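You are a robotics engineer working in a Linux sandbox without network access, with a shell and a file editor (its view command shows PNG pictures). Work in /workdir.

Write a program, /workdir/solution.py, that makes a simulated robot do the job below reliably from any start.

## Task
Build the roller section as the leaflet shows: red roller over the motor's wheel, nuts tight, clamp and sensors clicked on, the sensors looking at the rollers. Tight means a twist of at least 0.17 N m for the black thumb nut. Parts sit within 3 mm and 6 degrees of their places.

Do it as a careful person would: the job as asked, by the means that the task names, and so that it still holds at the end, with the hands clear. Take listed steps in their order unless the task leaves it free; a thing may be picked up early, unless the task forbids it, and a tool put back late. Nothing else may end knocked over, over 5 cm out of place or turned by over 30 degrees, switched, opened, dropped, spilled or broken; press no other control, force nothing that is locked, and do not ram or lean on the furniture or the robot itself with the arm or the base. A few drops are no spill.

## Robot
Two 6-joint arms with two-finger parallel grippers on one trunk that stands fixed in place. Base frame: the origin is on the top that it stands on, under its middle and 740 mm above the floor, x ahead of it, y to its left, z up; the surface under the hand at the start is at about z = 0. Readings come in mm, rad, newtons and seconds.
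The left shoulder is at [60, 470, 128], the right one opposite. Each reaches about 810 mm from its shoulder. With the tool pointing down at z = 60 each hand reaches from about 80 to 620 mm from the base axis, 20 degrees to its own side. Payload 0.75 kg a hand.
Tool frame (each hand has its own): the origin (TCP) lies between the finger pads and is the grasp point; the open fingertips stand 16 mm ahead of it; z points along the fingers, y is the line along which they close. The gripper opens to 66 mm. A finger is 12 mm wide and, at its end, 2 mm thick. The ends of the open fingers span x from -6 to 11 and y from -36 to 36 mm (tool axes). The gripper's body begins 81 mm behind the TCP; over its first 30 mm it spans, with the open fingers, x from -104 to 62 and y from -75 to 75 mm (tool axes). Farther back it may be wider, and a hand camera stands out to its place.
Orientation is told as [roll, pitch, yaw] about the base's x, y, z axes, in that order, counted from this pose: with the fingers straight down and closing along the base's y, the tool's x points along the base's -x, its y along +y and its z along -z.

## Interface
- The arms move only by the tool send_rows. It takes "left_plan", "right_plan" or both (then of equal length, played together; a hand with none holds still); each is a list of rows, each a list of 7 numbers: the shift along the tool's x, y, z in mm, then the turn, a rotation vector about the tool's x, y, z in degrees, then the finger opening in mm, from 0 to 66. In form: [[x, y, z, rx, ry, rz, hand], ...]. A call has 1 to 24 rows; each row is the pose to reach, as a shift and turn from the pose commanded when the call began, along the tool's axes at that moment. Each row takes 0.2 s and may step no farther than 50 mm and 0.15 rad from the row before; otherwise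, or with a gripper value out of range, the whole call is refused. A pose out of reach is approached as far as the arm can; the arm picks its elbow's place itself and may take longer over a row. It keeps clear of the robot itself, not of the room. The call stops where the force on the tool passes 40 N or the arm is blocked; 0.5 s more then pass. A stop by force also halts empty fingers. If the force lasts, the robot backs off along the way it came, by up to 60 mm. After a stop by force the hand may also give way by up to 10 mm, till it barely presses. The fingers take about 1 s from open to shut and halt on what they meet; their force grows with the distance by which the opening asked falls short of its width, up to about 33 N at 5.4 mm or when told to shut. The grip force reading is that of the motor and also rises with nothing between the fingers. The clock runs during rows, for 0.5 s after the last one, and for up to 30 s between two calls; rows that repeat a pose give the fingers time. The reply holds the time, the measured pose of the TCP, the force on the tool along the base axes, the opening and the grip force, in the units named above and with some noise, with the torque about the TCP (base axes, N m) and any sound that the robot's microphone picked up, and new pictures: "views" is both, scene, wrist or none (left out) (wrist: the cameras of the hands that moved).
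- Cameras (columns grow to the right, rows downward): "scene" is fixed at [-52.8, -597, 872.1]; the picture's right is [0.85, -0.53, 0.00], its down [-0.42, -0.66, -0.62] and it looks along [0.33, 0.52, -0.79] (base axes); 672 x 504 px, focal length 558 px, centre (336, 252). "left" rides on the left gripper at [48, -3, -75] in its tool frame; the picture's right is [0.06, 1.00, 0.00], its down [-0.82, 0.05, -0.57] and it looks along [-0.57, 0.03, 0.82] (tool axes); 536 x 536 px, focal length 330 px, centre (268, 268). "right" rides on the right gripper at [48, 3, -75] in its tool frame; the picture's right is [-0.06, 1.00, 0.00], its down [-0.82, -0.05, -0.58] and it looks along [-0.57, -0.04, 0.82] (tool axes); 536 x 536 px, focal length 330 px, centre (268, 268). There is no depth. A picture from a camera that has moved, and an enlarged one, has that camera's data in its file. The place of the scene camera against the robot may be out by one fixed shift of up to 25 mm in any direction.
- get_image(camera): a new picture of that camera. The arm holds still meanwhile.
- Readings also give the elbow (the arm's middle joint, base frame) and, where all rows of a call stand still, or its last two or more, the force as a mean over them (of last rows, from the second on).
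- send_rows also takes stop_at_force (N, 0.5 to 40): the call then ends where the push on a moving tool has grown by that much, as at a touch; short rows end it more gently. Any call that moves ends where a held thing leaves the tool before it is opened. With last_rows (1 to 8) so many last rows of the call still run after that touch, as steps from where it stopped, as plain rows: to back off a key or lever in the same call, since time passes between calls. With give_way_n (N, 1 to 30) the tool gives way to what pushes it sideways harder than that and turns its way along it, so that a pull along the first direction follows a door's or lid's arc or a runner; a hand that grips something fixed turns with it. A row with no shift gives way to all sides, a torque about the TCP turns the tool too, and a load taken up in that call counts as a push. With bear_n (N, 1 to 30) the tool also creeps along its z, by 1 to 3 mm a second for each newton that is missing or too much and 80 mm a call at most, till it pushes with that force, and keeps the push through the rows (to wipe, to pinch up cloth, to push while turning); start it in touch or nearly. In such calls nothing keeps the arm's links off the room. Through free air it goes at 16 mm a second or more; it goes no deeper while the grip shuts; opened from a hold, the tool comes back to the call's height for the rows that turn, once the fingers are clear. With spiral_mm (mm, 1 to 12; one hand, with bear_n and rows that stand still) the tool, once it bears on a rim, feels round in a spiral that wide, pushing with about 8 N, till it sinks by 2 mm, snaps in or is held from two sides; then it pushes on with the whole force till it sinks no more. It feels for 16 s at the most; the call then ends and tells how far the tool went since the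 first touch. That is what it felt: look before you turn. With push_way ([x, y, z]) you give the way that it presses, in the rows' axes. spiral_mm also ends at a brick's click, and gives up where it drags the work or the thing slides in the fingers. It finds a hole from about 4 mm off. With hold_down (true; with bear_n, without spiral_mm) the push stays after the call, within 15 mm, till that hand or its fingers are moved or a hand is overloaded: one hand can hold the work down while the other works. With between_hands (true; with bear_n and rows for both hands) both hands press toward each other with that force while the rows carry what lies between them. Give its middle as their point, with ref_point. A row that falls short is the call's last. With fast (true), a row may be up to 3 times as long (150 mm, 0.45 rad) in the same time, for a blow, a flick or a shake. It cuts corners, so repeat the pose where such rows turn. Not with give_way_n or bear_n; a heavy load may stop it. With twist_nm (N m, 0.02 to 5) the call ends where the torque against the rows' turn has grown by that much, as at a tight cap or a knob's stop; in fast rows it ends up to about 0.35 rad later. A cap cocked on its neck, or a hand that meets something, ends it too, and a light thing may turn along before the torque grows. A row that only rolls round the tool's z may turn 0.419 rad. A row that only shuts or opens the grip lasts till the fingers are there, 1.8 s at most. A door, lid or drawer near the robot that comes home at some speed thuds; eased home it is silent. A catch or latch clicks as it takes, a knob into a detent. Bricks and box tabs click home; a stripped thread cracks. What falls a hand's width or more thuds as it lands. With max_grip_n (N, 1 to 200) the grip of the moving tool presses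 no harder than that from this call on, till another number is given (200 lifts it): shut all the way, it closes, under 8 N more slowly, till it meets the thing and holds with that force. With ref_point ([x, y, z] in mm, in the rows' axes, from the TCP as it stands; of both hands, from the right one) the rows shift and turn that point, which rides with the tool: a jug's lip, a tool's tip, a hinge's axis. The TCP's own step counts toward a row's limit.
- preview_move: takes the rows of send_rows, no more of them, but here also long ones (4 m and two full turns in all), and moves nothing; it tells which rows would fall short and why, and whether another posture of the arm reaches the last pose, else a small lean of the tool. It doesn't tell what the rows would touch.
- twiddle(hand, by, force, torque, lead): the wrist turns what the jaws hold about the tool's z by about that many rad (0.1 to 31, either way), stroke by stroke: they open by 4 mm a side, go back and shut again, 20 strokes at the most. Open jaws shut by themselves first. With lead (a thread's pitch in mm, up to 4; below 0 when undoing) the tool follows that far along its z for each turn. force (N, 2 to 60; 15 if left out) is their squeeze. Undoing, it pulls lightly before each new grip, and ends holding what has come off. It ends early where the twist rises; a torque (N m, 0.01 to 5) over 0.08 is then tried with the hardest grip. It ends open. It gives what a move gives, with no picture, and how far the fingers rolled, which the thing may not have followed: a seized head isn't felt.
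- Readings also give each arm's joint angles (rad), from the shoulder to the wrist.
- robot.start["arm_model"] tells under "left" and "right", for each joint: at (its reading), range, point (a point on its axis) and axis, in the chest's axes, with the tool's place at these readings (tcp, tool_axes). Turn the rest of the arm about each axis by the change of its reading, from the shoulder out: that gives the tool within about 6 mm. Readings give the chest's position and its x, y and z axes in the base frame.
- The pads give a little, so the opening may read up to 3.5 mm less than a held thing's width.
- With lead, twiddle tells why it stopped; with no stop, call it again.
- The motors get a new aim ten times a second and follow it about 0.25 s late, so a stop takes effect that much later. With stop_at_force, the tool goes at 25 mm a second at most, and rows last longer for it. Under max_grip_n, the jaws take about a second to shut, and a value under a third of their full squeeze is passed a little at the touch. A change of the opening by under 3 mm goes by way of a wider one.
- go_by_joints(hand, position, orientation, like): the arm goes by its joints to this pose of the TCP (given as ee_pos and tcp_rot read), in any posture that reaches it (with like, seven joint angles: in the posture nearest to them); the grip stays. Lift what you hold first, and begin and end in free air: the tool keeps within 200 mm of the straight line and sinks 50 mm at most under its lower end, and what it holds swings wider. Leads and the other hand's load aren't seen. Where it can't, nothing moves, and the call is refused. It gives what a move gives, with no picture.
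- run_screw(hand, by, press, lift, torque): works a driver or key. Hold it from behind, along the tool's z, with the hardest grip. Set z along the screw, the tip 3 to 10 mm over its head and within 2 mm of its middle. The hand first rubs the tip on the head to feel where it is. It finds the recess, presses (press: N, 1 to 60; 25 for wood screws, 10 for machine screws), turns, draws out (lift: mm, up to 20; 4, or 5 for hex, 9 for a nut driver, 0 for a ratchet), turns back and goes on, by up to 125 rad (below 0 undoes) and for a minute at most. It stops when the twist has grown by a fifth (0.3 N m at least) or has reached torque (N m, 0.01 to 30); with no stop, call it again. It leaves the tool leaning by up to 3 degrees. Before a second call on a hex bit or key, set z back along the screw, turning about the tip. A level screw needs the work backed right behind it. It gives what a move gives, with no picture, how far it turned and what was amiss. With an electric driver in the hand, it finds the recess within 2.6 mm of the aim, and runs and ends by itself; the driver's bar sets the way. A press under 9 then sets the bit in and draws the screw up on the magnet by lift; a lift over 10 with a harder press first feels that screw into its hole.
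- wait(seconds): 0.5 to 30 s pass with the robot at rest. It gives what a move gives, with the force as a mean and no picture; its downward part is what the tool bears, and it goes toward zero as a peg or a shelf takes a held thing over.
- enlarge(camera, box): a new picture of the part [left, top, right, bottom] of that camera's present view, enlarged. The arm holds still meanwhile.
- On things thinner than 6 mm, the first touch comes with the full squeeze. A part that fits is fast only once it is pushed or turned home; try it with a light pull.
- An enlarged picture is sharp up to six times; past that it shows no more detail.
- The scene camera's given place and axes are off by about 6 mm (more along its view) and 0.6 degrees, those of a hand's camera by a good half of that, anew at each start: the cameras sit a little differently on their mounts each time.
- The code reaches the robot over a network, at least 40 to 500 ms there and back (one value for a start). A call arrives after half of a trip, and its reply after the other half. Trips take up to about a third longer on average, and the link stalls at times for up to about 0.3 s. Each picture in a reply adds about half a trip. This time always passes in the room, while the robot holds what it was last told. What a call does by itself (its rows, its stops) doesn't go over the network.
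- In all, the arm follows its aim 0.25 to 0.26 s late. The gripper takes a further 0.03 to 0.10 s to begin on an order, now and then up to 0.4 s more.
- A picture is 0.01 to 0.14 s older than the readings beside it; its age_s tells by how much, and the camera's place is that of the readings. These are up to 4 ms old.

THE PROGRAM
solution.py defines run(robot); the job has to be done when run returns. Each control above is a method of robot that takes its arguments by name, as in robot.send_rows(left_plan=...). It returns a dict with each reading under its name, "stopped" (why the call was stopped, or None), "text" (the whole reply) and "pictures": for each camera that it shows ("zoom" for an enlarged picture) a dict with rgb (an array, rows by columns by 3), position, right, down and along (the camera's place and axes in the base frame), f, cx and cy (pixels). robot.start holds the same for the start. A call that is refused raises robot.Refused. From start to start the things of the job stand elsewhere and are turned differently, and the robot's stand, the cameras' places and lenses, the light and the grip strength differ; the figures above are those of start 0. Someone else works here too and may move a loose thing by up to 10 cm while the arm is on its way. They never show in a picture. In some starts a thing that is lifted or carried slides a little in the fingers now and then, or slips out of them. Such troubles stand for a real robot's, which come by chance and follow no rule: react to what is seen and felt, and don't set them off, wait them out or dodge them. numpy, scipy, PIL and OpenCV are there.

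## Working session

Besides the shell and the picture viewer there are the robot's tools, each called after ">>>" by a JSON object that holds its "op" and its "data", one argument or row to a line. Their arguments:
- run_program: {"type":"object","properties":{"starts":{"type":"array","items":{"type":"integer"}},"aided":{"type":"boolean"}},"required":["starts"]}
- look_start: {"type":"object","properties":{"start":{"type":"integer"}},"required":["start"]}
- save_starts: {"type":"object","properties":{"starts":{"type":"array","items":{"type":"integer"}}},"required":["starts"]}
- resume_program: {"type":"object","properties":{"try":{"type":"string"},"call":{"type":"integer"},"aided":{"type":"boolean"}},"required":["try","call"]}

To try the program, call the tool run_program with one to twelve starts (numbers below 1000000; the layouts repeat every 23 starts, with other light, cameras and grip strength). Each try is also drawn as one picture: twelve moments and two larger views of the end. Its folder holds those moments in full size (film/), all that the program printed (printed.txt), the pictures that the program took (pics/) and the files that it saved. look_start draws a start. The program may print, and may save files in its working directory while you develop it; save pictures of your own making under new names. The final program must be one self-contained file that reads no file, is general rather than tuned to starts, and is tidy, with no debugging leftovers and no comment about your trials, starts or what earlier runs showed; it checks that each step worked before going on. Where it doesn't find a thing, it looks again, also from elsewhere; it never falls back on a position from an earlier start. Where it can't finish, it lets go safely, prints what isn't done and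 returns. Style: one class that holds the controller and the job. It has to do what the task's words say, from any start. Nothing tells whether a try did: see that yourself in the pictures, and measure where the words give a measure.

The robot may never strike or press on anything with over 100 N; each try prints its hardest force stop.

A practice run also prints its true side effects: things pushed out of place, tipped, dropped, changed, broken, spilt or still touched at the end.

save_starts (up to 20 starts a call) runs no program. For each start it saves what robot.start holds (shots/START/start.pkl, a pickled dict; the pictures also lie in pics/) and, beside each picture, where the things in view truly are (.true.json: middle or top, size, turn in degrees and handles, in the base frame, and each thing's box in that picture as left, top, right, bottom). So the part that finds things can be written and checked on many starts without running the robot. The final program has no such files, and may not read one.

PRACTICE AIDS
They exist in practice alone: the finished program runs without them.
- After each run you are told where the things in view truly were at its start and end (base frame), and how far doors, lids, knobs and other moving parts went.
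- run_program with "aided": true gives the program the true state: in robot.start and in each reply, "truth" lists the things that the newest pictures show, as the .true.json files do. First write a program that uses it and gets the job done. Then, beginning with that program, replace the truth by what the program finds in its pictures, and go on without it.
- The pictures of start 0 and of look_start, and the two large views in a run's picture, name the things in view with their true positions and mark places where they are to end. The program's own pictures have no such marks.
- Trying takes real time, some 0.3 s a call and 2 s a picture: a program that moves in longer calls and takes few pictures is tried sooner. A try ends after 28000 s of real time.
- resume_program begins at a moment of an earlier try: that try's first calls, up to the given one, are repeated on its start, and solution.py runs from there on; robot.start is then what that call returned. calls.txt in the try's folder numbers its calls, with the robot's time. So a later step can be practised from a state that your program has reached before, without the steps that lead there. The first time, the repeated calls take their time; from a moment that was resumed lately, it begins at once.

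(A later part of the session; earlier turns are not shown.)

```bash
cd /workdir; cat src/c4_job.py | head -520
```

```text
    # ------------------------------------------------------------ choosing a way
    def obstacles(self, near, but, radius=160):
        """The solids that a hand at this point has to keep off."""
        placed = [(node.kind.model, self.where(node)) for node in self.things() if node is not but]
        placed = [(model, T) for model, T in placed if length(T[:2, 3] - near[:2]) < radius + 200]
        solids = [moved(s, T) for model, T in placed for s in model.solids] + self.keep_off()
        return [s for s in solids if length(np.clip(near, s.corners.min(0), s.corners.max(0))[:2] - near[:2]) < radius]

    def strain(self, arm, T, kind):
        """How awkward it is for an arm to have the tool at this pose and above it, and its joint readings there."""
        tilt = np.degrees(np.arccos(np.clip(-T[2, 2], -1, 1)))
        high = raised(T, max(45, 75 + np.ptp(kind.model.corners[:, 2]) - T[2, 3]))
        if tilt > 37 or length(put(high, (0, 0, -200)) - arm.chain.point[SHOULDER]) > 640:
            return np.inf, None
        q = self.reaches(arm, T)
        above = None if q is None else self.reaches(arm, high, 0.4)
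        if above is None or kind is KINDS["nut"] and abs(q[ROLL]) > arm.chain.limits[ROLL, 1] - 0.6 * STROKE:
            return np.inf, None
        gaps = self.wall_gap(arm, 0.6 * q + 0.4 * above), clearance(self.keep_off(), put(high, hand_points(WIDE))).min()
        failed = [between(T, F) for side, F in self.mishaps if side == arm.side]
        failed = sum(4 * np.exp(-(length(off[3:]) / 0.3) ** 2) for off in failed if length(off[:2]) < 45)
        return tilt / 20 + 0.2 * q[ROLL] ** 2 + 8 * max(0, 1.25 - q[ELBOW]) ** 2 + sum(map(cramp, gaps)) + failed, q

    def effort(self, arm, T, kind, width, obstacles, asides=(0,)):
        """The strain of a pose together with its lack of room, for the best of these shifts of the open fingers."""
        (strain, q), options = self.strain(arm, T, kind), [(np.inf, 0)]
        for aside in asides if strain < np.inf else ():
            room = clearance(obstacles, put(T, hand_points(width + PLAY) + (0, aside, 0))).min()
            foot = self.foot_gap(arm, q, width + PLAY, aside)
            options.append((strain + cramp(1.6 * room) + cramp(foot) + abs(aside) / 3, aside))
            if min(room, foot) > 3:
                break
        return min(options)

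    def takes(self, parts, spare=False):
        """The ways to grip these loose parts, with their usual grasps or with their spare ones."""
        found = []
        for part in parts:
            kind, obstacles, efforts = part.kind, self.obstacles(part.T[:3, 3], part), {}
            for arm, grasp, turn in itertools.product(self.arms, kind.spares if spare else kind.grasps, kind.turns):
                T = part.T @ turn @ grasp.T
                if abs((turn @ grasp.T)[2, 1]) > 0.01:
                    continue
                key = (arm.side, grasp.width, *T.round(2).ravel())
                if key not in efforts:
                    efforts[key] = self.effort(arm, T, kind, grasp.width, obstacles, kind.asides)
                cost, aside = efforts[key]
                if cost < np.inf:
                    found.append(Bag(cost=cost, arm=arm, part=part, turn=turn, grasp=grasp, aside=aside))
        return found

    def best_way(self, takes, seat):
        """Of these ways to grip, the best one for taking the part on to a seat, or None."""
        efforts, best = {}, None
        obstacles = takes and self.obstacles(seat[:3, 3], takes[0].part)
        for take in sorted(takes, key=lambda take: take.cost):
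            if best and take.cost > best.cost:
                break
            key, grasp = (take.arm.side, id(take.grasp)), take.grasp
            if key not in efforts:
                efforts[key] = self.effort(take.arm, seat @ grasp.T, take.part.kind, grasp.width, obstacles)[0]
            if take.cost + efforts[key] < (best.cost if best else np.inf):
                best = Bag(**vars(take) | dict(cost=take.cost + efforts[key], spot=None))
        return best

    def free_spots(self, part):
        """For each place in front of the plate, the roomiest first: the poses in which a part can lie there."""
        kind, size = part.kind, length(part.kind.model.corners[:, :2]).max()
        obstacles = self.obstacles(np.array([165.0, 0, 0]), part, 300)
        places = np.array([(x, y, 8.0) for y in (0, 30, -30, 60, -60) for x in (165, 135, 195)])
        for x, y, _ in places[np.argsort(-np.minimum(35, clearance(obstacles, places) - size), kind="stable")]:
            spots = [flat(x, y, kind.rests[-1], yaw) for yaw in range(-90, -90 + kind.period, 30)]
            yield [T for T in spots if clearance(obstacles, put(T, kind.model.rows[::10, :3])).min() > 10]

    def relays(self, takes, seat):
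        """Ways to put a part down in front of the plate, where a hand can take it on to its seat."""
        found = []
        for spots in self.free_spots(takes[0].part):
            for spot in spots:
                way = self.best_way(takes, spot)
                onward = way and self.best_way(self.takes([Bag(kind=way.part.kind, T=spot)]), seat)
                if onward:
                    way.cost, way.spot = way.cost + onward.cost + 4, spot
                    found.append(way)
            if found:
                break
        return found

    def choose(self, parts, seat):
        takes = self.takes(parts)
        if all(take.cost > 3.5 for take in takes):
            takes += self.takes(parts, spare=True)
        ways = [way for way in [self.best_way(takes, seat)] if way]
        if takes and (not ways or ways[0].cost > 8):
            ways += self.relays(takes, seat)
        if not ways:
            raise RuntimeError(f"the {parts[0].name} is out of reach")
        return min(ways, key=lambda way: way.cost)

    # ------------------------------------------------------------ handling parts
    def pick(self, way):
        """Grips a loose part and lifts it a little. False if it no longer lies where it was seen."""
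        arm, part, grasp = way.arm, way.part, way.grasp
        kind, seen = part.kind, part.T @ way.turn
        self.lay(part, seen)
        goal = lambda height: raised(self.where(part) @ grasp.T @ pose((0, way.aside, 0)), height)
        top = put(seen, kind.model.corners)[:, 2].max() - put(goal(0), FINGERTIP)[2]
        narrow = min(WIDE, grasp.width + PLAY)
        arm.opening = WIDE if self.foot_gap(arm, self.joints_for(arm, goal(0)), WIDE) > 10 else narrow
        self.travel(arm, goal(top + 35))
        picture = self.look(arm)
        if kind.period == 360:
            self.face(arm, picture, part)
        self.review(arm, picture)
        part.known = part.known and self.observe(arm, picture, part, 0.5)
        if not part.known or (np.abs(between(seen, part.T)) > (20, 20, 20, 0.3, 0.3, 0.3)).any():
            return False
        arm.opening = narrow
        for height in (top + 5, 0):
            self.move(arm, goal(height), pace=15)
            if not self.observe(arm, self.look(arm), part, 0.35):
                self.move(arm, goal(top + 35), pace=15)
                return False
        self.servo(arm, goal(0), tolerance=0.7)
        arm.held, arm.grasp = part, grasp
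        if not (part.astray or self.over_plate(part.T)):
            part.homes.append(part.T)
        self.set_fingers(arm, 0)
        if not self.grips(arm):
            raise RuntimeError(f"the {part.name} isn't gripped as it should be")
        tool = self.where(arm.tool)
        part.T = pose(tool[:3, 1] * (tool[:3, 1] @ (tool - part.T)[:3, 3])) @ part.T
        self.loosen(part, level_spread(part.T, (1.2, 1.2, 0.1), (0.3, 0.3, 2)))
        self.observe(arm, self.look(arm), part, 0.4)
        self.attach(part, arm.tool)
        part.astray = False
        self.loosen(part, self.in_fingers(part, GRIP))
        for T in self.way_out(arm, self.where(part)):
            self.move(arm, T, pace=10)
        return True

    def way_out(self, arm, T):
        """Tool poses that draw the held part, lying at T, out from under the edge of the arm's foot."""
        tool = T @ inv(arm.held.T)
        near = length(put(T, arm.held.kind.model.corners)[:, :2] - arm.foot[:2]).min()
        along = unit(tool[:3, 0] * (1, 1, 0))
        out = along * np.sign(along @ (tool[:3, 3] - arm.foot)) * min(30, 145 - near)
        return [raised(tool, 8), pose(out) @ raised(tool, 9)] if near < 140 else []

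    def grips(self, arm):
        return arm.opening == 0 and -4.5 < arm.width - arm.grasp.width < 2.5

    @staticmethod
    def in_fingers(part, cov):
        """A covariance that is told in the tool's axes, in those of the held part."""
        carry = adjoint(inv(part.T))
        return carry @ cov @ carry.T

    def track(self, arm, picture):
        """Measures how the held part sits in the fingers; a long slide takes more than one round."""
        slip = self.in_fingers(arm.held, SLIP)
        return any(self.follow(arm, picture, arm.held, slip) > least for least in (0.6, 0.5, 0.38))

    def sight(self, arm, guides):
        """Looks at the held part and at what it goes onto."""
        picture = self.look(arm)
        if not any([self.observe(arm, picture, node) for node in [self.plate] + guides]):
            self.plate.astray = True
            raise RuntimeError("the plate can't be made out")
        if not self.track(arm, picture):
            raise RuntimeError(f"the {arm.held.name} can't be made out in the fingers")

    def seat_pose(self, kind, seat, guides):
        """Where a seat is in the base frame, given how the frames that carry it have come to sit."""
        pegs = put(seat, kind.pegs)
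        if guides:
            nearest = [min(guides, key=lambda frame: abs(frame.seat[1, 3] - peg[1])) for peg in pegs]
            shifts = np.array([put(frame.T @ inv(frame.seat), peg) - peg for frame, peg in zip(nearest, pegs)])
            span = pegs[1] - pegs[0]
            yaw = np.degrees(np.cross(span, shifts[1] - shifts[0])[2] / (span @ span))
            seat = seat @ flat(*shifts.mean(0)[:2], 0, yaw)
        return self.where(self.plate) @ seat

    def insert(self, arm, seat, guides):
        """Lines the held part up over its seat and dips it, here and there if need be, till it goes in."""
        part, kind = arm.held, arm.held.kind
        aside = 4 * np.sign(seat[1, 3]) * ("frame" in part.name)
        goal = lambda height, y=0.0: self.seat_pose(kind, seat, guides) @ pose((0, y, height)) @ inv(part.T)
        heights = lambda: put(inv(self.seat_pose(kind, seat, guides)) @ self.where(part), kind.pegs)[:, 2]
        self.travel(arm, goal(kind.rim + 26, aside))
        self.sight(arm, guides)
        if self.has_slid(arm):
            raise RuntimeError(f"the {part.name} has slid too far in the fingers")
        self.move(arm, goal(kind.rim + GAP + 2, aside), pace=12)
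        for nudge in NUDGES:
            for _ in range(2):
                for _ in range(4):
                    if heights().min() < kind.rim + 1.5:
                        self.dip(arm, heights().min() - kind.rim - GAP - 0.5)
                self.sight(arm, guides)
                target = flat(*goal(0)[:2, :2] @ nudge) @ goal(kind.rim)
                far = length(between(self.where(arm.tool), target)[:2]) > 2
                self.servo(arm, target, put(part.T, kind.pegs), 0.35, GAP)
                if not far:
                    break
            for _ in range(2):
                if heights().mean() > kind.rim - 3:
                    self.dip(arm, heights().mean() - kind.rim + 4.5)
            self.touched(arm)
            self.sight(arm, guides)
            if heights().max() < kind.rim - 1.7:
                if part.name == "nut" or self.push_home(arm, goal(0), guides, heights):
                    return
                self.move(arm, goal(kind.rim + GAP + 1), pace=5, free=False)
            self.touched(arm)
        raise RuntimeError(f"the {part.name} doesn't go onto its seat")

    def has_slid(self, arm):
        """Whether the held part sits so far off its grasp that it had better be gripped anew."""
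        off = six(inv(arm.held.T @ arm.grasp.T))
        return length(off[:3]) > 6 or length(off[3:]) > np.radians(5 if arm.held.name == "nut" else 12)

    def touched(self, arm):
        """A touch may have bent the arm and shifted the held part a little."""
        self.loosen(arm.tool, SLACK / 4)
        self.loosen(arm.held, self.in_fingers(arm.held, SLIP / 400))

    def push_home(self, arm, goal, guides, heights):
        """Lowers a part that has entered its seat and presses it. True if it is down, or has clicked if it can."""
        self.clicked = False
        self.move(arm, goal, pace=5, free=False)
        for force in (18, 28) if arm.held.kind.click else (6,):
            self.press(arm, force)
            if self.clicked:
                break
        self.touched(arm)
        self.sight(arm, guides)
        return self.clicked if arm.held.kind.click else heights().max() < min(2.2, 0.3 * arm.held.kind.rim)

    def tighten(self, arm, nut):
        """Runs a nut down its stud, stroke by stroke as the frame leaves room, till it keeps taking the twist.

        Friction can feel like tightness, so an early resistance has to last longer.
        """
        start = self.where(self.plate) @ nut.seat @ flat(0, 0, 0.5, np.degrees(STROKE / 2)) @ arm.grasp.T
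        arm.opening, twists = arm.grasp.width + 8, []
        self.travel(arm, start)
        while len(twists) < 45:
            if length(between(start, self.where(arm.tool))[:3] * (1, 1, 0.7)) > 1.3:
                self.move(arm, start)
            self.set_fingers(arm, 0)
            if not self.grips(arm):
                self.lose(nut)
                raise RuntimeError("the nut has come off")
            twist = self.roll(arm, 0.09)
            twists.append(twist if twist > 1.3 * TIGHT else max(twist, self.roll(arm, STROKE - 0.09, 2)))
            if twists[-1] > TIGHT:
                self.roll(arm, 0)
            if len(twists) > 5 and min(twists[-3 if len(twists) > 22 else -6:]) > TIGHT:
                return self.release(arm)
            self.set_fingers(arm, arm.grasp.width + 8)
            self.roll(arm, between(start, self.where(arm.tool))[5])
        raise RuntimeError("the nut doesn't get tight")

    def release(self, arm):
        """Opens the fingers and lifts them clear of the part."""
        arm.held = None
        self.set_fingers(arm, min(WIDE, arm.grasp.width + PLAY - 2))
        self.move(arm, raised(self.where(arm.tool), 30), pace=10)

    def set_down(self, arm, spot):
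        """Puts the held part on the table."""
        part = arm.held
        goal = lambda height: raised(spot, height) @ inv(part.T)
        self.travel(arm, raised((self.way_out(arm, spot) or [goal(9)])[-1], 16))
        self.track(arm, self.look(arm))
        self.move(arm, *self.way_out(arm, spot)[::-1], goal(-1), pace=5, free=False)
        self.lay(part, flat(*self.where(part)[:2, 3], spot[2, 3], yaw_of(self.where(part))))
        self.release(arm)

    def lose(self, part, seen=False):
        """A part isn't where it should be; if it wasn't seen either, it has to be looked for."""
        self.attach(part, None)
        part.seat, part.astray, part.known = None, True, seen

    def inspect(self, arm, part):
        """Checks that a part sits in its place, if in doubt from more sides."""
        corners = part.kind.model.corners * ((0, 0, 1) if part.name == "nut" else 1)
        levers = length(np.cross(part.kind.model.corners[:, None], np.eye(3))).max(0)
        play = spread(0.6, np.degrees(0.5 / levers) + (0, 0, 10 * (part.name == "nut")))
        at, yaw = put(self.plate.T, part.seat[:3, 3]), yaw_of(self.where(arm.tool) @ pose(turn=TOOL_DOWN))
        arm.opening = WIDE
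        self.move(arm, raised(self.where(arm.tool), 25))
        for swing in (90, 60, 120) if part.name == "motor" else (None, 45, -45):
            if swing is None or self.view(arm, at, 190, wrap(yaw + swing, 180)):
                picture = self.look(arm)
                self.observe(arm, picture, self.plate)
                self.restart(part, self.plate, part.seat, play)
                seen = self.follow(arm, picture, part, 25 * play) > 0.5
                if seen and np.abs(put(part.T, corners) - put(part.seat, corners)).max() < 2.2:
                    return
        if part.name != "nut" or not seen:
            self.lose(part, seen)
        raise RuntimeError(f"the {part.name} doesn't sit right")

    def fetch(self, name, seat):
        """Gets a part of this kind into a hand that can take it to the seat, if need be by way of the table."""
        for _ in range(8):
            for part in self.parts:
                if part.name == name and not part.known and part.T[0, 3]:
                    self.search([name], [(*part.T[:2, 3], yaw) for yaw in (0, 60)])
            if not self.loose(name):
                self.search([name], [(x, sign * y, yaw) for sign in (-1, 1) for x, y, yaw in PLACES])
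            if not self.loose(name):
                raise RuntimeError(f"no {name} is found")
            way = self.choose([part for part in self.loose(name) if self.over_plate(part.T)] or self.loose(name), seat)
            if self.pick(way):
                if way.spot is None:
                    return way.arm
                self.set_down(way.arm, way.spot)
        raise RuntimeError(f"the {name} can't be picked up")

    def place(self, name, seat, guides):
        """Puts a part of this kind on its seat and lets go of it."""
        arm = self.fetch(name, self.seat_pose(KINDS[name], seat, guides))
        part = arm.held
        self.insert(arm, seat, guides)
        self.attach(part, self.plate)
        part.seat, part.arm, arm.held = seat, arm, None
        if name == "nut":
            self.press(arm, 4)
            self.roll(arm, STROKE / 2, 2)
        self.release(arm)
        if part.kind.click and not self.clicked:
            self.lose(part, True)
            raise RuntimeError(f"the {name} has come loose")
        return part

    def mount(self, name, seat, carriers):
        """One step of the leaflet, or what is left of it after a failure."""
        if self.plate.astray:
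            self.find_plate()
        part = next((part for part in self.parts if part.seat is seat), None)
        part = part or self.place(name, seat, [part for part in self.parts if part.name in carriers])
        if name == "nut":
            self.tighten(part.arm, part)
        self.inspect(part.arm, part)
        self.mishaps = []

    def recover(self):
        """After a failure: notes the pose, and puts down what a hand still holds or notes where it has lost it."""
        for arm in self.arms:
            part = arm.held
            slipped = part and part.parent is arm.tool and (not self.grips(arm) or self.has_slid(arm))
            if part and not (self.grips(arm) and part.parent is arm.tool):
                self.lose(part)
                arm.held = None
            if arm.opening == 0 and not arm.held:
                self.release(arm)
            if not arm.parked:
                self.mishaps += [] if slipped else [(arm.side, self.where(arm.tool))]
                self.start_afresh(arm, 25)
            if arm.held:
                spots = [T for spots in itertools.islice(self.free_spots(part), 4) for T in spots] + part.homes
                self.set_down(arm, min(spots, key=lambda T: self.effort(
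                    arm, T @ inv(part.T), part.kind, arm.grasp.width, self.obstacles(T[:3, 3], part))))

    def attempt(self, action, *arguments):
        """Tries something until it works, tidying up after each failure."""
        for count in range(TRIES):
            try:
                if count:
                    self.recover()
                return action(*arguments)
            except (RuntimeError, np.linalg.LinAlgError, self.robot.Refused) as trouble:
                if count == TRIES - 1:
                    raise RuntimeError(trouble) from None

    def prepare(self):
        for arm in self.arms:
            self.see_fingers(arm, as_picture(self.robot.start["pictures"][arm.side]))
            self.jump(arm, self.joints_for(arm, raised(self.where(arm.tool), 5)))

    def withdraw(self):
        for arm in self.arms:
            self.park(arm)

    def build(self):
        try:
            self.prepare()
            self.attempt(self.find_plate)
            for arm in self.arms:
                self.attempt(self.calibrate, arm)
            self.attempt(self.survey)
            for name, seat, carriers in STEPS:
                self.attempt(self.mount, name, seat, carriers)
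                self.done += 1
            print("The roller section is built.")
        except RuntimeError as trouble:
            print(f"Stopped, as {trouble}. Not mounted:", ", ".join(name for name, _, _ in STEPS[self.done:]))
            with contextlib.suppress(RuntimeError):
                self.attempt(self.recover)
        with contextlib.suppress(RuntimeError):
            self.attempt(self.withdraw)


def run(robot):
    RollerSection(robot).build()
```

```bash
cd /workdir; cat src/b_vision.py src/bb_spot.py
```

```text
# ------------------------------------------------------------------------------------- pictures
def as_picture(raw):
    rgb = np.asarray(raw["rgb"])
    axes = Rotation.from_matrix(np.array([raw["right"], raw["down"], raw["along"]], float).T).as_matrix()
    return Bag(f=float(raw["f"]), centre=np.array([raw["cx"], raw["cy"]], float), size=np.array(rgb.shape[1::-1]),
               soft=cv2.GaussianBlur(rgb.astype(np.float32), (0, 0), 0.7), told=pose(raw["position"], axes))


def project(picture, points):
    """Pixel places of points that are given in camera axes."""
    return picture.f * points[..., :2] / np.maximum(points[..., 2:], 1e-3) + picture.centre


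def rays(picture, pixels):
    pixels = np.asarray(pixels, float)
    return np.concatenate([(pixels - picture.centre) / picture.f, np.ones(pixels.shape[:-1] + (1,))], -1)


def pierce(s, origin, directions):
    """Where rays enter and leave a solid, and the normal where they enter."""
    if s.radius is None:
        slope = directions @ s.planes[:, :3].T
        t = -(s.planes[:, :3] @ origin + s.planes[:, 3]) / np.where(np.abs(slope) < 1e-9, 1e-9, slope)
        enter = np.where(slope < -1e-9, t, -1e9)
        return enter.max(1), np.where(slope >= -1e-9, t, 1e9).min(1), s.planes[enter.argmax(1), :3]
    start = origin - s.a
    h, slope = start @ s.axis, directions @ s.axis + 1e-12
    o, d = start - h * s.axis, directions - slope[:, None] * s.axis
    a, b = (d * d).sum(1) + 1e-12, d @ o
    square = b * b - a * (o @ o - s.radius ** 2)
    root = np.sqrt(np.maximum(square, 0))
    side, ends = (-b - root) / a, np.array([-h / slope, (length(s.b - s.a) - h) / slope])
    face = np.where((side > ends.min(0))[:, None], (o + side[:, None] * d) / s.radius,
                    -np.sign(slope)[:, None] * s.axis)
    return np.maximum(side, ends.min(0)), np.where(square > 0, np.minimum((-b + root) / a, ends.max(0)), -1e9), face


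def trace(scene, picture, pixels):
    """What each pixel's ray meets first: depth, paint, number of the solid, and surface normal."""
    directions = rays(picture, pixels)
    n = len(directions)
    depth, paint, solid, normal = np.full(n, 1e6), np.zeros(n, int), np.full(n, -1), np.zeros((n, 3))
    number = -1
    for model, T in scene:
        origin, local = inv(T)[:3, 3], directions @ T[:3, :3]
        for s in model.solids:
            number += 1
            seen = put(T, s.corners)
            if seen[:, 2].max() < 1:
                continue
            i = np.arange(n)
            if seen[:, 2].min() > 1:
                uv = project(picture, seen)
                (u0, v0), (u1, v1), (u, v) = uv.min(0) - 2, uv.max(0) + 2, pixels.T
                i = np.flatnonzero((u > u0) & (u < u1) & (v > v0) & (v < v1))
            if len(i):
                near, far, face = pierce(s, origin, local[i])
                hit = (near < far) & (near > 0) & (near < depth[i])
                i = i[hit]
                depth[i], paint[i], solid[i], normal[i] = near[hit], s.paint, number, face[hit] @ T[:3, :3].T
    return depth, paint, solid, normal


def outline_rows(model, eye):
    """The edge points of a model, and those on the sides of its rods as seen from the eye.

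    A thick steel rod mirrors what is beside it, so its sides are faint and get fewer points.
    """
    rows = [model.rows]
    for k, s in enumerate(model.solids):
        if s.radius is None:
            continue
        off = eye - s.a - ((eye - s.a) @ s.axis) * s.axis
        n = int(round(length(s.b - s.a)) * (1 if s.paint == PAINT["steel"] and s.radius > 5 else 2)) - 1
        if length(off) < 1.2 * s.radius or n < 2:
            continue
        cos, serial = s.radius / length(off), np.arange(n)[:, None]
        for side in (-1, 1):
            out = cos * unit(off) + side * np.sqrt(1 - cos * cos) * np.cross(s.axis, unit(off))
            points = s.a + s.radius * out + (serial + 1) / (n + 1) * (s.b - s.a)
            rows.append(np.hstack([c + np.zeros((n, 1)) for c in (points, s.axis, out, out, k, serial - n // 2, 0)]))
    return np.vstack(rows)


def rounded(rows, eye):
    """Where edge points appear, given that the edges are rounded off."""
    points, ways, a, b = (rows[:, k:k + 3] for k in (0, 3, 6, 9))
    view = points - eye
    out = unit(np.cross(ways, view))
    out *= np.sign((out * (a + b)).sum(1))[:, None]
    crease = ((a * view).sum(1) * (b * view).sum(1) > 0)[:, None]
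    return points + rows[:, 14:] * (np.where(crease, unit(a + b), out) - (a + b) / (1.001 + (a * b).sum(1))[:, None])


def visible_edges(picture, model, T, others, gap=5.0):
    """Points on the model's edges that this picture should show, with the paints on both sides."""
    eye = inv(T)[:3, 3]
    rows = outline_rows(model, eye)
    seen = put(T, rows[:, :3])
    uv = project(picture, seen)
    along = project(picture, seen + 0.5 * rows[:, 3:6] @ T[:3, :3].T) - uv
    every = np.maximum(1, np.round(gap / (length(along) + 1e-6)))
    facing = np.minimum(*(((rows[:, :3] - eye) * rows[:, k:k + 3]).sum(1) for k in (6, 9))) < 0.5
    inside = (seen[:, 2] > 15) & (uv > 4).all(1) & (uv < picture.size - 4).all(1)
    i = np.flatnonzero(inside & facing & (rows[:, 13] % every == 0))
    far, across = seen[i, 2], unit(along[i]) @ np.array([[0, 1.0], [-1, 0]])
    probes = uv[i] + np.array([-2.5, -0.4, 0.4, 2.5])[:, None, None] * across
    hits = trace([(model, T)] + list(others), picture, probes.reshape(-1, 2))
    depth, paint, solid, normal = (a.reshape((4, len(i)) + a.shape[1:]) for a in hits)
    own = (solid[1:3] == rows[i, 12]).any(0)
    front = depth[1:3].min(0) > far - 1.5 - 8 * far / picture.f
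    bent = (normal[1] * normal[2]).sum(1) < 0.6
    clear = (paint[0] == paint[1]) & (paint[2] == paint[3]) & (paint != PAINT["hidden"]).all(0)
    k = own & front & clear & ((paint[1] != paint[2]) | bent)
    points = rounded(rows[i[k]], eye)
    mine = (solid[1:3, k] >= 0) & (solid[1:3, k] < len(model.solids))
    return Bag(points=points, uv=project(picture, put(T, points)), across=across[k], before=paint[1][k],
               after=paint[2][k], outward=1.0 * mine[0] - mine[1])


def find_edges(picture, e, reach):
    """Within each point's reach along its normal: where the best edges of the expected colours lie, and how good."""
    offsets = np.arange(-reach.max() - 3, reach.max() + 4, dtype=np.float32)
    along = e.across @ np.array([[0, 1.0], [-1, 0]])
    grid = (e.uv - 0.5)[:, None] + offsets[:, None] * e.across[:, None]
    line = sum(cv2.remap(picture.soft, (grid + t * along[:, None]).astype(np.float32), None, cv2.INTER_LINEAR,
                         borderMode=cv2.BORDER_REPLICATE) for t in (-1.5, 0, 1.5)) / 3
    slope = length((line[:, 2:] - line[:, :-2]) @ OPPONENT.T)
    left, middle, right = slope[:, 1:-3], slope[:, 2:-2], slope[:, 3:-1]
    peak = (middle >= left) & (middle > right)
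    place = offsets[3:-3] + np.where(peak, 0.5 * (left - right) / np.minimum(left - 2 * middle + right, -1e-6), 0)
    tint, weights = np.log(line + 12) @ OPPONENT.T, np.array([0.25, 1, 1])
    change = tint[:, 5:-1] + tint[:, 6:] - tint[:, 1:-5] - tint[:, :-6]
    expected = (TINT[e.after] - TINT[e.before]) * weights
    agree = (unit(change * weights) * unit(expected)[:, None]).sum(2)
    sure = np.clip(length(expected) / 0.17, 0, 1)[:, None]
    match = sure * (0.05 + 0.95 * np.clip(agree, 0, 1) ** 2) + (1 - sure) * 0.5 * unit(change)[..., 0] ** 2
    glare, vivid = line.min(2) > 200, length(TINT[:, None, 1:]) > 0.2
    match = np.maximum(match, 0.4 * (glare[:, 1:-5] & vivid[e.before] | glare[:, 5:-1] & vivid[e.after]))
    middle = middle * (np.abs(offsets[3:-3]) <= reach[:, None])
    strength = (middle / (line[:, 3:-3].mean(2) + 40)) ** 2
    standing = 0.4 + 0.6 * middle / (middle.max(1, keepdims=True) + 1e-6)
    quality = peak * match * standing * strength / (strength + 0.06 ** 2)
    best = np.argsort(-quality, axis=1)[:, :5]
    e.offset, e.quality, e.sure = np.take_along_axis(place, best, 1), np.take_along_axis(quality, best, 1), sure[:, 0]


def gather(picture, model, T, others, cov, most):
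    """Edge candidates, searched as far as the covariance asks for. A seventh slope lets the outline swell."""
    e = visible_edges(picture, model, T, others)
    if len(e.uv) < 3:
        return None
    seen = put(T, e.points)
    scale = picture.f / seen[:, 2:]
    pull = np.c_[e.across, -(e.across * seen[:, :2]).sum(1) / seen[:, 2]] * scale @ T[:3, :3]
    e.slopes = np.c_[pull, np.cross(e.points, pull), e.outward[:, None] * np.hypot(0.25, 0.1 * scale)]
    e.blur = np.hypot(0.5, 0.1 * scale[:, 0])
    doubt = np.sqrt(((e.slopes @ cov) * e.slopes).sum(1))
    find_edges(picture, e, np.clip(2.5 * np.maximum(doubt, np.percentile(doubt, 80)) + 3, 4, most).astype(int))
    return e


def settle(e, steps, lean, information, widths):
    """Robust least squares from several starting steps at once, with a shrinking tolerance."""
    outer = (e.slopes[:, :, None] * e.slopes[:, None]).reshape(-1, 49)
    worth = min(1.0, 60 / len(e.blur))
    for width in widths:
        tolerance = np.hypot(e.blur, width)
        miss = e.offset - (steps @ e.slopes.T)[..., None]
        belief = e.quality * np.exp(-0.5 * (miss / tolerance[:, None]) ** 2)
        total = belief.sum(2)
        weight = worth * total / (total + 0.15) / tolerance ** 2
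        miss = (belief * miss).sum(2) / (total + 1e-9)
        normal = (weight @ outer).reshape(-1, 7, 7)
        pull = (weight * miss) @ e.slopes - (steps + lean) @ information
        steps = steps + np.linalg.solve(normal + information, pull[..., None])[..., 0]
    merit = worth * np.log(total + 0.15).sum(1) - 0.5 * (((steps + lean) @ information) * (steps + lean)).sum(1)
    k = merit.argmax()
    return steps[k], normal[k], total[k]


def support(e, matches):
    """The share of the expected edges that were found. The few that fix a long part lengthwise count extra."""
    found = np.minimum(matches / 0.25, 1)
    share = found @ e.sure / (e.sure.sum() + 3)
    holds = e.sure[:, None] * np.minimum(np.abs(unit(e.slopes[:, :3])[:, :2]) / 0.3, 1) ** 2
    return 0.7 * share + 0.3 * ((found @ holds + 2 * share) / (holds.sum(0) + 2)).min()


def fit(picture, model, guess, cov, others=(), search=None):
    """The pose of a model in camera axes, from its edges and a guess with this covariance, which search narrows."""
    T, information = guess, block_diag(np.linalg.inv(cov), 1)
    doubt = np.linalg.inv(information if search is None else information + block_diag(np.linalg.inv(search), 0))
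    draws = np.random.default_rng(0).standard_normal((40, 7))
    result = Bag(T=guess, cov=cov, support=0.0, count=0, slopes=np.zeros((1, 6)))
    for most, tries, rounds in ((40, 40, 9), (14, 8, 6), (6, 0, 2)):
        e = gather(picture, model, T, others, doubt, most)
        if e is None:
            break
        wide = np.sqrt(np.median(((e.slopes @ doubt) * e.slopes).sum(1)))
        starts = np.vstack([np.zeros(7), draws[:tries] @ np.linalg.cholesky(doubt).T])
        widths = np.r_[np.geomspace(np.clip(0.6 * wide, 0.6, 10), 0.5, rounds), 0, 0, 0]
        move, normal, total = settle(e, starts, np.r_[six(inv(guess) @ T), 0], information, widths)
        T, after = T @ step(move[:6]), np.linalg.inv(normal + information)
        doubt = doubt * 0.06 + after
        result = Bag(T=T, cov=after[:6, :6], support=support(e, total), count=e.sure.sum(), slopes=e.slopes[:, :6])
    return result


def likeness(picture):
    """For each paint, how well each pixel of the halved picture matches it (0 to 1). The mat is the reference."""
    tint = np.log(cv2.resize(picture.soft, None, fx=0.5, fy=0.5, interpolation=cv2.INTER_AREA) + 12) @ OPPONENT.T
    teal = length((tint - TINT[PAINT["mat"]])[..., 1:]) < 0.25
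    if teal.mean() > 0.02:
        tint -= (np.median(tint[teal], 0) - TINT[PAINT["mat"]]) * (0.6, 0.2, 0.8)
    tint, cost = tint.astype(np.float32), []
    for bright, *colour in TINT:
        depth, hue = np.hypot(*colour), np.arctan2(colour[1], colour[0])
        lighter = tint[..., 0] - bright
        deeper = tint[..., 1] * np.cos(hue) + tint[..., 2] * np.sin(hue) - depth * (1 + 0.4 * np.minimum(lighter, 0.3))
        aside = tint[..., 2] * np.cos(hue) - tint[..., 1] * np.sin(hue)
        cost.append((lighter / 0.38) ** 2 + (deeper / (0.05 + 0.2 * depth)) ** 2 + (aside / (0.05 + 0.04 * depth)) ** 2)
    cost = np.array(cost, np.float32)
    return np.exp(-(cost - np.minimum(cost.min(0), 9)) / 4)


def draw(canvas, outlines, values):
    for uv, value in zip(outlines, values):
        corners = np.round(16 * np.clip(uv - 0.5, -4e3, 4e3)).astype(np.int32)
        cv2.fillConvexPoly(canvas, cv2.convexHull(corners), value, shift=4)
    return canvas


def on_level(picture, camera, pixel, height):
    """The point at this height that a pixel shows."""
    ray = camera[:3, :3] @ rays(picture, pixel)
    return camera[:3, 3] + ray * (height - camera[2, 3]) / min(ray[2], -1e-3)


def uncovered(picture, scene):
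    """The pixels of the halved picture that none of these things cover."""
    seen = [put(T, s.corners) for model, T in scene for s in model.solids if s.paint != PAINT["tray"]]
    outlines = [project(picture, np.c_[c[:, :2], np.maximum(c[:, 2], 4)]) / 2 for c in seen if c[:, 2].max() > 4]
    return cv2.erode(draw(np.ones(picture.size[::-1] // 2, np.uint8), outlines, itertools.repeat(0)), np.ones((3, 3)))


def in_sight(picture, model, T, others):
    """The share of a model that the picture shows, with these other things about."""
    seen = put(T, model.rows[::max(1, len(model.rows) // 150), :3])
    uv = project(picture, seen)
    inside = (seen[:, 2] > 15) & (uv > 0).all(1) & (uv < picture.size).all(1)
    return (trace(others, picture, uv[inside])[0] > seen[inside, 2] - 6).sum() / len(seen)


def match_outline(picture, camera, free, kind, pixel, lies):
    """Of these ways to lie near a pixel, the one whose coloured outline matches best: its score, pose and pixel."""
    model, view = kind.model, inv(camera)
    middle = (model.corners.min(0) + model.corners.max(0)) / 2
    size = length(np.ptp(model.corners, axis=0)) * picture.f
    size /= put(view, on_level(picture, camera, pixel, put(lies[0], middle)[2]))[2]
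    scale = min(1.0, 56 / size)
    half = int(0.6 * size * scale) + 4
    room = half + int(0.35 * size * scale) + 2
    crop = np.array([[2 * scale, 0, 0], [0, 2 * scale, 0]]) + np.outer(room - 0.5 - (pixel - 1) * scale, (0, 0, 1))
    cut = lambda image: cv2.warpAffine(cv2.blur(image, (max(1, round(0.5 / scale)),) * 2), crop, (2 * room, 2 * room))
    maps = {p: cut((2 * picture.likeness[p] - 1) * free) for p in {s.paint for s in model.solids}}
    around = cut(picture.likeness[kind.paint] * free)
    best = -np.inf, None, None
    for lie in lies:
        centre = put(lie, middle)
        T = pose(on_level(picture, camera, pixel, centre[2]) - centre) @ lie
        solids = sorted(model.solids, key=lambda s: put(T, s.corners)[:, 2].max())
        outlines = [(project(picture, put(view @ T, s.corners)) - pixel) * scale + half for s in solids]
        drawn = draw(np.zeros((2 * half, 2 * half), np.uint8), outlines, [s.paint for s in solids])
        inside = (drawn > 0).astype(np.float32)
        ring = cv2.dilate(inside, np.ones((7, 7))) - cv2.dilate(inside, np.ones((3, 3)))
        score = sum(cv2.matchTemplate(maps[p], (drawn == p).astype(np.float32), cv2.TM_CCORR) for p in maps)
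        score = score / (inside.sum() + 1) - cv2.matchTemplate(around, ring, cv2.TM_CCORR) / (ring.sum() + 1)
        _, top, _, at = cv2.minMaxLoc(score)
        if top > best[0]:
            found = pixel + (np.array(at) - (room - half)) / scale
            best = top, pose(on_level(picture, camera, found, centre[2]) - centre) @ lie, found
    return best


def spot(picture, camera, scene, kind):
    """Rough poses of the things of this kind in a picture, the likeliest first; scene is what is known already."""
    if not hasattr(picture, "likeness"):
        picture.likeness = likeness(picture)
    free = uncovered(picture, scene)
    patch = np.sort(np.ptp(np.vstack([s.corners for s in kind.model.solids if s.paint == kind.paint]), axis=0))
    extent = np.sort(np.ptp(kind.model.corners, axis=0))
    blobs = ((picture.likeness[kind.paint] * free) > 0.55).astype(np.uint8)
    _, _, stats, centres = cv2.connectedComponentsWithStats(cv2.morphologyEx(blobs, cv2.MORPH_CLOSE, np.ones((3, 3))))
    yaw_step = min(15.0, 60 * extent[0] / extent[2] + 1)
    found = []
    for area, pixel in zip(stats[1:, 4], 2 * centres[1:] + 1):
        at = on_level(picture, camera, pixel, kind.rests[0] + 10)
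        area *= (2 * put(inv(camera), at)[2] / picture.f) ** 2
        if not (on_table(at) and 0.08 * patch[1] * patch[2] < area < 3 * extent[1] * extent[2]):
            continue
        for rest in kind.rests:
            lies = [flat(0, 0, rest, yaw) for yaw in np.arange(0, kind.period, yaw_step)]
            score, T, near = match_outline(picture, camera, free, kind, pixel, lies)
            if score > -0.1:
                lies = [flat(0, 0, rest, yaw_of(T) + k * yaw_step / 2) for k in (-2, -1, 0, 1, 2)]
                found.append(match_outline(picture, camera, free, kind, near, lies)[:2])
    return [T for score, T in sorted(found, key=lambda hit: -hit[0]) if score > 0]


def on_table(at):
    return 40 < at[0] < 720 and abs(at[1]) < 640
```

```bash
cd /workdir; cat src/c1_belief.py src/c3_find.py
```

```text
# ------------------------------------------------------------------------------------------ job
STIFFNESS = np.array([43.0, 265.0, 227.0, 10.0, 37.0, 10.4])  # N m/rad of each joint's servo
SAG = np.array([0.0, 2.45, 1.9, 10.0, 3.0, 0.0]) * 1e-3  # rad per N m of weight
FRICTION = np.array([2.2, 10.0, 6.6, 2.5, 3.0, 2.9]) * 1e-3  # rad that an aim must lead for the joint to move
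SCATTER = np.array([1.1, 1.2, 2.2, 1.8, 2.0, 1.8]) * 1e-3  # rad by which a small move misses
DRAG_COV = np.array([np.diag([f / 2, f / 4]) ** 2 for f in FRICTION])  # of the middle and the size of that lead
SLACK = spread(0.6, 0.15)  # what the arm's model leaves unexplained
SLIP = spread((4, 0.7, 4), (2, 10, 2))  # how a part may slide in the fingers
GRIP = spread(0.3, (1.0, 1.0, 0.5))  # how a part may settle in the fingers as it is lifted
WIDE, PLAY, GAP = 66.0, 12.0, 3.5  # the widest opening, that to spare around a part, the height of the last look
STROKE, TIGHT = np.radians(92), 0.23  # how far a nut is turned at a time, and the twist (N m) that it has to take
TRIES = 7
NUDGES = [(0, 0), (0, 0), (0.7, 0), (-0.7, 0), (0, 0.6), (0, -0.6), (0, 0), (1.4, 0), (-1.4, 0),
          (0.8, 0.8), (-0.8, -0.8), (0.8, -0.8), (-0.8, 0.8)]  # where to feel for a seat, along the tool's x and y
PLACES = [(460, 210, 0), (530, 400, 0), (350, 350, 0), (200, 300, 0), (290, 250, 90), (290, 420, 30), (420, 330, 60),
          (600, 330, 0), (170, 200, 60), (170, 40, 0), (450, 60, 0), (420, 500, 0)]  # where to look: x, y and yaw


class RollerSection:
    """The controller and the job. A step that fails raises RuntimeError."""

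    def __init__(self, robot):
        self.robot = robot
        self.cov, self.nodes = np.zeros((0, 0)), []
        self.arms = [self.new_arm(side) for side in ("left", "right")]
        self.plate = self.new_node(np.eye(4), SLACK, name="plate", kind=PLATE, known=False, astray=False)
        self.parts = [self.new_node(np.eye(4), SLACK, name=name, kind=kind, known=False, astray=False, seat=None,
                                    homes=[]) for name, kind in KINDS.items() for _ in range(kind.count)]
        self.clicked, self.mishaps, self.done, self.middle = False, [], 0, 0.0
        self.read(robot.start)

    # ------------------------------------------------------------ what is believed
    def new_node(self, T, cov, parent=None, **more):
        """A pose in the filter, told in its parent's axes."""
        node = Bag(T=T, parent=parent, span=slice(len(self.cov), len(self.cov) + len(cov)), **more)
        self.cov = block_diag(self.cov, cov)
        self.nodes.append(node)
        return node

    def new_arm(self, side):
        start = self.robot.start
        arm = Bag(side=side, sign=1 if side == "left" else -1, chain=read_chain(start, side), q=None, aim=None,
                  opening=WIDE, held=None, grasp=None, parked=False)
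        arm.foot, arm.drag, arm.drag_cov = arm.chain.point[0] * (1, 1, 0), np.zeros((6, 2)), DRAG_COV.copy()
        arm.mount = inv(self.tool_reading(start, side)) @ as_picture(start["pictures"][side]).told
        errors = np.r_[np.radians([0.7, 0.7, 0.7, 2, 2, 2.5]), [0.004] * 6, np.radians([0.05, 0.2, 0.5, 0.5])]
        arm.wrist = self.new_node(None, np.diag(errors ** 2), arm=arm, errors=np.zeros(len(errors)))
        arm.tool = self.new_node(np.eye(4), SLACK, arm.wrist)
        arm.camera = self.new_node(arm.mount, spread((2.6, 2.6, 5), 0.22), arm.tool)
        return arm

    def bend(self, arm, q):
        """How the true joint angles depend on the arm's error terms."""
        return np.c_[np.eye(6), np.diag(q - arm.chain.at), np.diag(weight_torques(arm.chain, q))[:, 1:5]]

    def slopes(self, node):
        """A node's pose in the base frame, and its Jacobian by the filter's state."""
        G = np.zeros((6, len(self.cov)))
        if node is None:
            return np.eye(4), G
        if node.T is None:
            bend = self.bend(node.arm, node.arm.q)
            T, J, _ = forward(node.arm.chain, node.arm.q + bend @ node.errors)
            G[:, node.span] = adjoint(pose(turn=T[:3, :3].T)) @ J @ bend
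            return T, G
        T, G = self.slopes(node.parent)
        G = adjoint(inv(node.T)) @ G
        G[:, node.span] += np.eye(6)
        return T @ node.T, G

    def where(self, node):
        return self.slopes(node)[0]

    def relative(self, node, viewer):
        """A node's pose in another's axes, with its Jacobian."""
        (A, GA), (B, GB) = self.slopes(viewer), self.slopes(node)
        T = inv(A) @ B
        return T, GB - adjoint(inv(T)) @ GA

    def loosen(self, node, cov):
        self.cov[node.span, node.span] += cov

    def restart(self, node, parent, T, cov):
        """Forgets what was believed about a node."""
        node.parent, node.T = parent, T
        self.cov[node.span] = self.cov[:, node.span] = 0
        self.loosen(node, cov)

    def attach(self, node, parent):
        """From now on the node moves with this parent."""
        A = np.eye(len(self.cov))
        node.T, A[node.span] = self.relative(node, parent)
        node.parent, self.cov = parent, A @ self.cov @ A.T

    def things(self):
        return [node for node in [self.plate] + self.parts if node.known]

    def loose(self, name=None):
        """The known parts that lie about."""
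        return [part for part in self.parts if part.known and part.parent is None and name in (None, part.name)]

    def scene(self, arm, but=None):
        """The fingers and the known things, in the axes of the arm's camera. Rollers lie on a dark tray."""
        view = inv(self.where(arm.camera))
        others = [node for node in self.things() if node is not but]
        scene = [(fingers(round(arm.width * 2) / 2), inv(arm.camera.T))]
        scene += [(node.kind.model, view @ self.where(node)) for node in others]
        for node in others + [but]:
            if node and node.parent is None and ON_TRAY in node.kind.rests and -2 < node.T[2, 3] - ON_TRAY < 6:
                scene.append((TRAY, view @ flat(*node.T[:2, 3], 0, yaw_of(node.T @ turned(z=90)) - 90)))
        return scene

    def measure(self, arm, picture, node, more=0.0, search=None):
        """Fits a node's model to a picture, where the filter expects it; more widens that expectation."""
        T, H = self.relative(node, arm.camera)
        if node is arm.tool:
            model, others = fingers(round(arm.width, 1), "black"), self.scene(arm)[1:]
        else:
            model, others = node.kind.model, self.scene(arm, node)
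        S = H @ self.cov @ H.T + more + spread(0.02, 0.005)
        found = fit(picture, model, T, S, others, search)
        found.node, found.more, found.H, found.S, found.move = node, more, H, S, six(inv(T) @ found.T)
        return found

    def accept(self, found):
        """Takes a measurement into the filter."""
        self.loosen(found.node, found.more)
        gain = self.cov @ found.H.T @ np.linalg.inv(found.S)
        change = gain @ found.move
        self.cov -= gain @ (found.S - found.cov) @ gain.T
        self.cov = (self.cov + self.cov.T) / 2
        for node in self.nodes:
            if node.T is None:
                node.errors = node.errors + change[node.span]
            else:
                node.T = node.T @ step(change[node.span])

    def observe(self, arm, picture, node, least=0.55, search=None):
        """Measures a node and, where the picture bears it out, takes that in."""
        found = self.measure(arm, picture, node, search=search)
        if found.support > least:
            self.accept(found)
        return found.support > least

    def follow(self, arm, picture, part, more):
        """Measures a part that should have stayed put but may have shifted by more. Returns its support."""
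        firm, free = self.measure(arm, picture, part), self.measure(arm, picture, part, more)
        pixels = np.percentile(np.abs(free.slopes @ six(inv(firm.T) @ free.T)), 90)
        found = free if free.support > firm.support + (0.05 if pixels > 1.5 else 0.12) else firm
        if found.support > 0.3:
            self.accept(found)
        return found.support

    # ------------------------------------------------------------ readings and pictures
    @staticmethod
    def tool_reading(reply, side):
        turn = Rotation.from_euler("xyz", reply[side + "_tcp_rot"]).as_matrix()
        return pose(reply[side + "_ee_pos"], turn @ TOOL_DOWN)

    def read(self, reply):
        """Takes in a reply's readings; the joint angles are sharpened by the tool's pose."""
        self.reply = reply
        for sound in re.findall(r"snap|pop", str(reply.get("heard"))):
            self.clicked = sound == "snap"
        for arm in self.arms:
            q = np.array(reply[arm.side + "_joint angles"], float)[JOINTS]
            T, J, _ = forward(arm.chain, q)
            weights = np.r_[[1 / 0.07] * 3, [1 / 0.0006] * 3]
            rows = np.vstack([J * weights[:, None], np.eye(6) / 0.0005])
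            miss = np.r_[between(T, self.tool_reading(reply, arm.side)) * weights, np.zeros(6)]
            self.arrive(arm, q + np.linalg.lstsq(rows, miss, rcond=None)[0])
            arm.width = float(reply[arm.side + "_width"])
        return reply

    def arrive(self, arm, q):
        """The farther an arm has gone, the less its local errors are known."""
        if arm.q is not None:
            gone = length((q - arm.q) * (1.5, 1.5, 0.7, 1, 0.7, 0.4))
            keep, span = np.exp(-gone / 0.8), arm.tool.span
            arm.tool.T = step(six(arm.tool.T) * keep)
            self.cov[span] *= keep
            self.cov[:, span] *= keep
            self.loosen(arm.tool, (1 - keep ** 2) * SLACK)
            arm.drag_cov += DRAG_COV * (0.004 + 0.24 * min(gone, 1))
        arm.q = q

    def look(self, arm):
        """A new picture of the hand's camera, with fresh readings."""
        self.play(arm, [arm.aim], views="wrist")
        return as_picture(self.reply["pictures"][arm.side])
    # ------------------------------------------------------------ finding things
    def see_fingers(self, arm, picture):
        """The fingers' edges tell where the camera sits on the hand."""
        return self.observe(arm, picture, arm.tool, 0.65)

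    def find_plate(self):
        """Finds the plate, at first or after it has been lost from sight."""
        arm, plate, last = self.arms[0], self.plate, self.plate.T
        near = [flat(x, y) @ last for x, y in ((0, 0), (20, 0), (-20, 0), (0, 20), (0, -20)) if plate.known]
        for at in ((300, 30, 0), (300, 130, 0), (300, -40, 0), (200, 30, 0), (400, 100, 0)):
            if not self.view(arm, np.array(at, float), 330, -10):
                continue
            picture = self.look(arm)
            for T in near + spot(picture, self.where(arm.camera), self.scene(arm)[:1], PLATE)[:3]:
                self.restart(plate, None, T, spread((60, 60, 0.1), (0.02, 0.02, 10)))
                if self.observe(arm, picture, plate, 0.75, spread(8, 3)):
                    self.middle = self.middle if plate.known else plate.T[1, 3]
                    plate.known, plate.astray = True, False
                    return
            plate.T = last
        raise RuntimeError("the plate wasn't found")

    def calibrate(self, arm):
        """Looks at the plate from several sides, which shows the arm's errors."""
        good = 0
        for along, distance, yaw, pitch, lean in ((40, 300, 10, 0, 0), (90, 210, 25, -5, -15), (110, 190, 0, 15, 10),
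                                                  (60, 200, 90, 0, 0), (80, 230, 120, -20, 0), (90, 190, -60, 0, 0),
                                                  (130, 170, -90, 0, 15), (20, 170, 10, 0, -15)):
            at = put(self.where(self.plate), (-arm.sign * along, 0, 0))
            if self.view(arm, at, distance, -arm.sign * yaw, (pitch, pitch - 10, pitch + 10), arm.sign * lean):
                picture = self.look(arm)
                if good in (0, 4):
                    self.see_fingers(arm, picture)
                good += self.observe(arm, picture, self.plate, 0.7)
        if good < 4:
            raise RuntimeError(f"the {arm.side} camera doesn't make out the plate")

    def lay(self, part, T):
        """Takes a part to lie loose at about this pose. One that has gone astray may lie on something, and askew."""
        along = np.hypot(4 + 6 * part.astray, np.ptp(part.kind.model.corners, axis=0)[:2] / 20)
        up, turn = (4, (5, 5, 12)) if part.astray else (0.3 + np.ptp(part.kind.rests) / 3, (0.2, 0.2, 5))
        self.restart(part, None, T, spread((*along, up), turn))
        part.known = True

    def in_sight(self, arm, picture, part):
        T = self.relative(part, arm.camera)[0]
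        return in_sight(picture, part.kind.model, T, self.scene(arm, part))

    def taken(self, kind, T):
        """Whether a part of this kind at this pose would be where a known one is."""
        points = put(T, kind.model.rows[::10, :3])
        return any((clearance(part.kind.model.solids, put(inv(self.where(part)), points)) < 3).mean() > 0.25
                   for part in self.parts if part.known)

    def over_plate(self, T):
        x, y, z = put(inv(self.plate.T), T[:3, 3])
        return abs(x) < 185 and -60 < y < 80 and z > -5

    def hunches(self, part):
        """Where a part may lie that its colour doesn't give away: on the tray, or on the plate where it was lost."""
        guesses = []
        if part.name == "steel roller":
            for red in self.loose("red roller"):
                guesses += [flat(*red.T[:2, 3], ON_TRAY, yaw_of(red.T)) @ T for T in CRADLES]
        if part.astray:
            below = flat(*part.T[:2, 3], PLATE_TOP + part.kind.rests[-1], yaw_of(part.T))
            around = [flat(x, y) @ below for x in range(-40, 41, 20) for y in range(-40, 41, 20)]
            guesses += [T for T in [part.T] + around if self.over_plate(T)]
        return guesses

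    def try_out(self, arm, picture, part, T):
        """How well a picture bears out that a part lies at about this pose, and the pose that fits best."""
        trial = Bag(**vars(part))
        self.lay(trial, T)
        if self.taken(part.kind, T) or self.in_sight(arm, picture, trial) < 0.75:
            return 0.0, T
        found = self.measure(arm, picture, trial)
        seen = self.where(arm.camera) @ found.T
        return found.support * (found.count > 8), seen if part.astray else flat(*seen[:2, 3], T[2, 3], yaw_of(seen))

    def notice(self, arm, picture, names):
        """Adds the parts of these kinds that a picture shows and that aren't known yet."""
        for name in names:
            missing = [part for part in self.parts if part.name == name and not part.known]
            missing.sort(key=lambda part: part.astray)
            if missing:
                guesses = spot(picture, self.where(arm.camera), self.scene(arm), KINDS[name])
                fits = [self.try_out(arm, picture, missing[-1], T) for T in guesses + self.hunches(missing[-1])]
                for support, T in sorted(fits, key=lambda found: -found[0]):
                    if missing and support > 0.62 and not self.taken(KINDS[name], T):
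                        self.lay(missing.pop(), T)

    def review(self, arm, picture):
        """Forgets the loose parts that a picture should show from near by but doesn't, and looks for them."""
        for part in self.loose():
            if self.relative(part, arm.camera)[0][2, 3] < 230 and self.in_sight(arm, picture, part) > 0.75:
                self.lay(part, part.T)
                part.known = self.observe(arm, picture, part, 0.48)
        self.notice(arm, picture, KINDS)

    def face(self, arm, picture, part):
        """Of the two ways round that a part may lie, takes the one that the picture bears out better."""
        lies, supports = [part.T, part.T @ turned(z=180)], []
        for T in lies:
            self.lay(part, T)
            supports.append(self.measure(arm, picture, part).support)
        self.lay(part, lies[np.argmax(supports)])

    def search(self, names, places):
        """Looks at one place after the other, until all parts of these kinds are known."""
        for x, y, yaw in places:
            if all(part.known for part in self.parts if part.name in names):
                break
            arm = self.arms[int(y < 0)]
            if self.view(arm, np.array([x, y, 0.0]), 320, -arm.sign * yaw):
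                picture = self.look(arm)
                self.observe(arm, picture, self.plate, 0.75)
                self.notice(arm, picture, names)

    def survey(self):
        for sign in (-1, 1):
            self.search(KINDS, [(x, sign * y, yaw) for x, y, yaw in PLACES[:4]])
        self.search(KINDS, [(x, sign * y, yaw) for sign in (1, -1) for x, y, yaw in PLACES[4:]])
```

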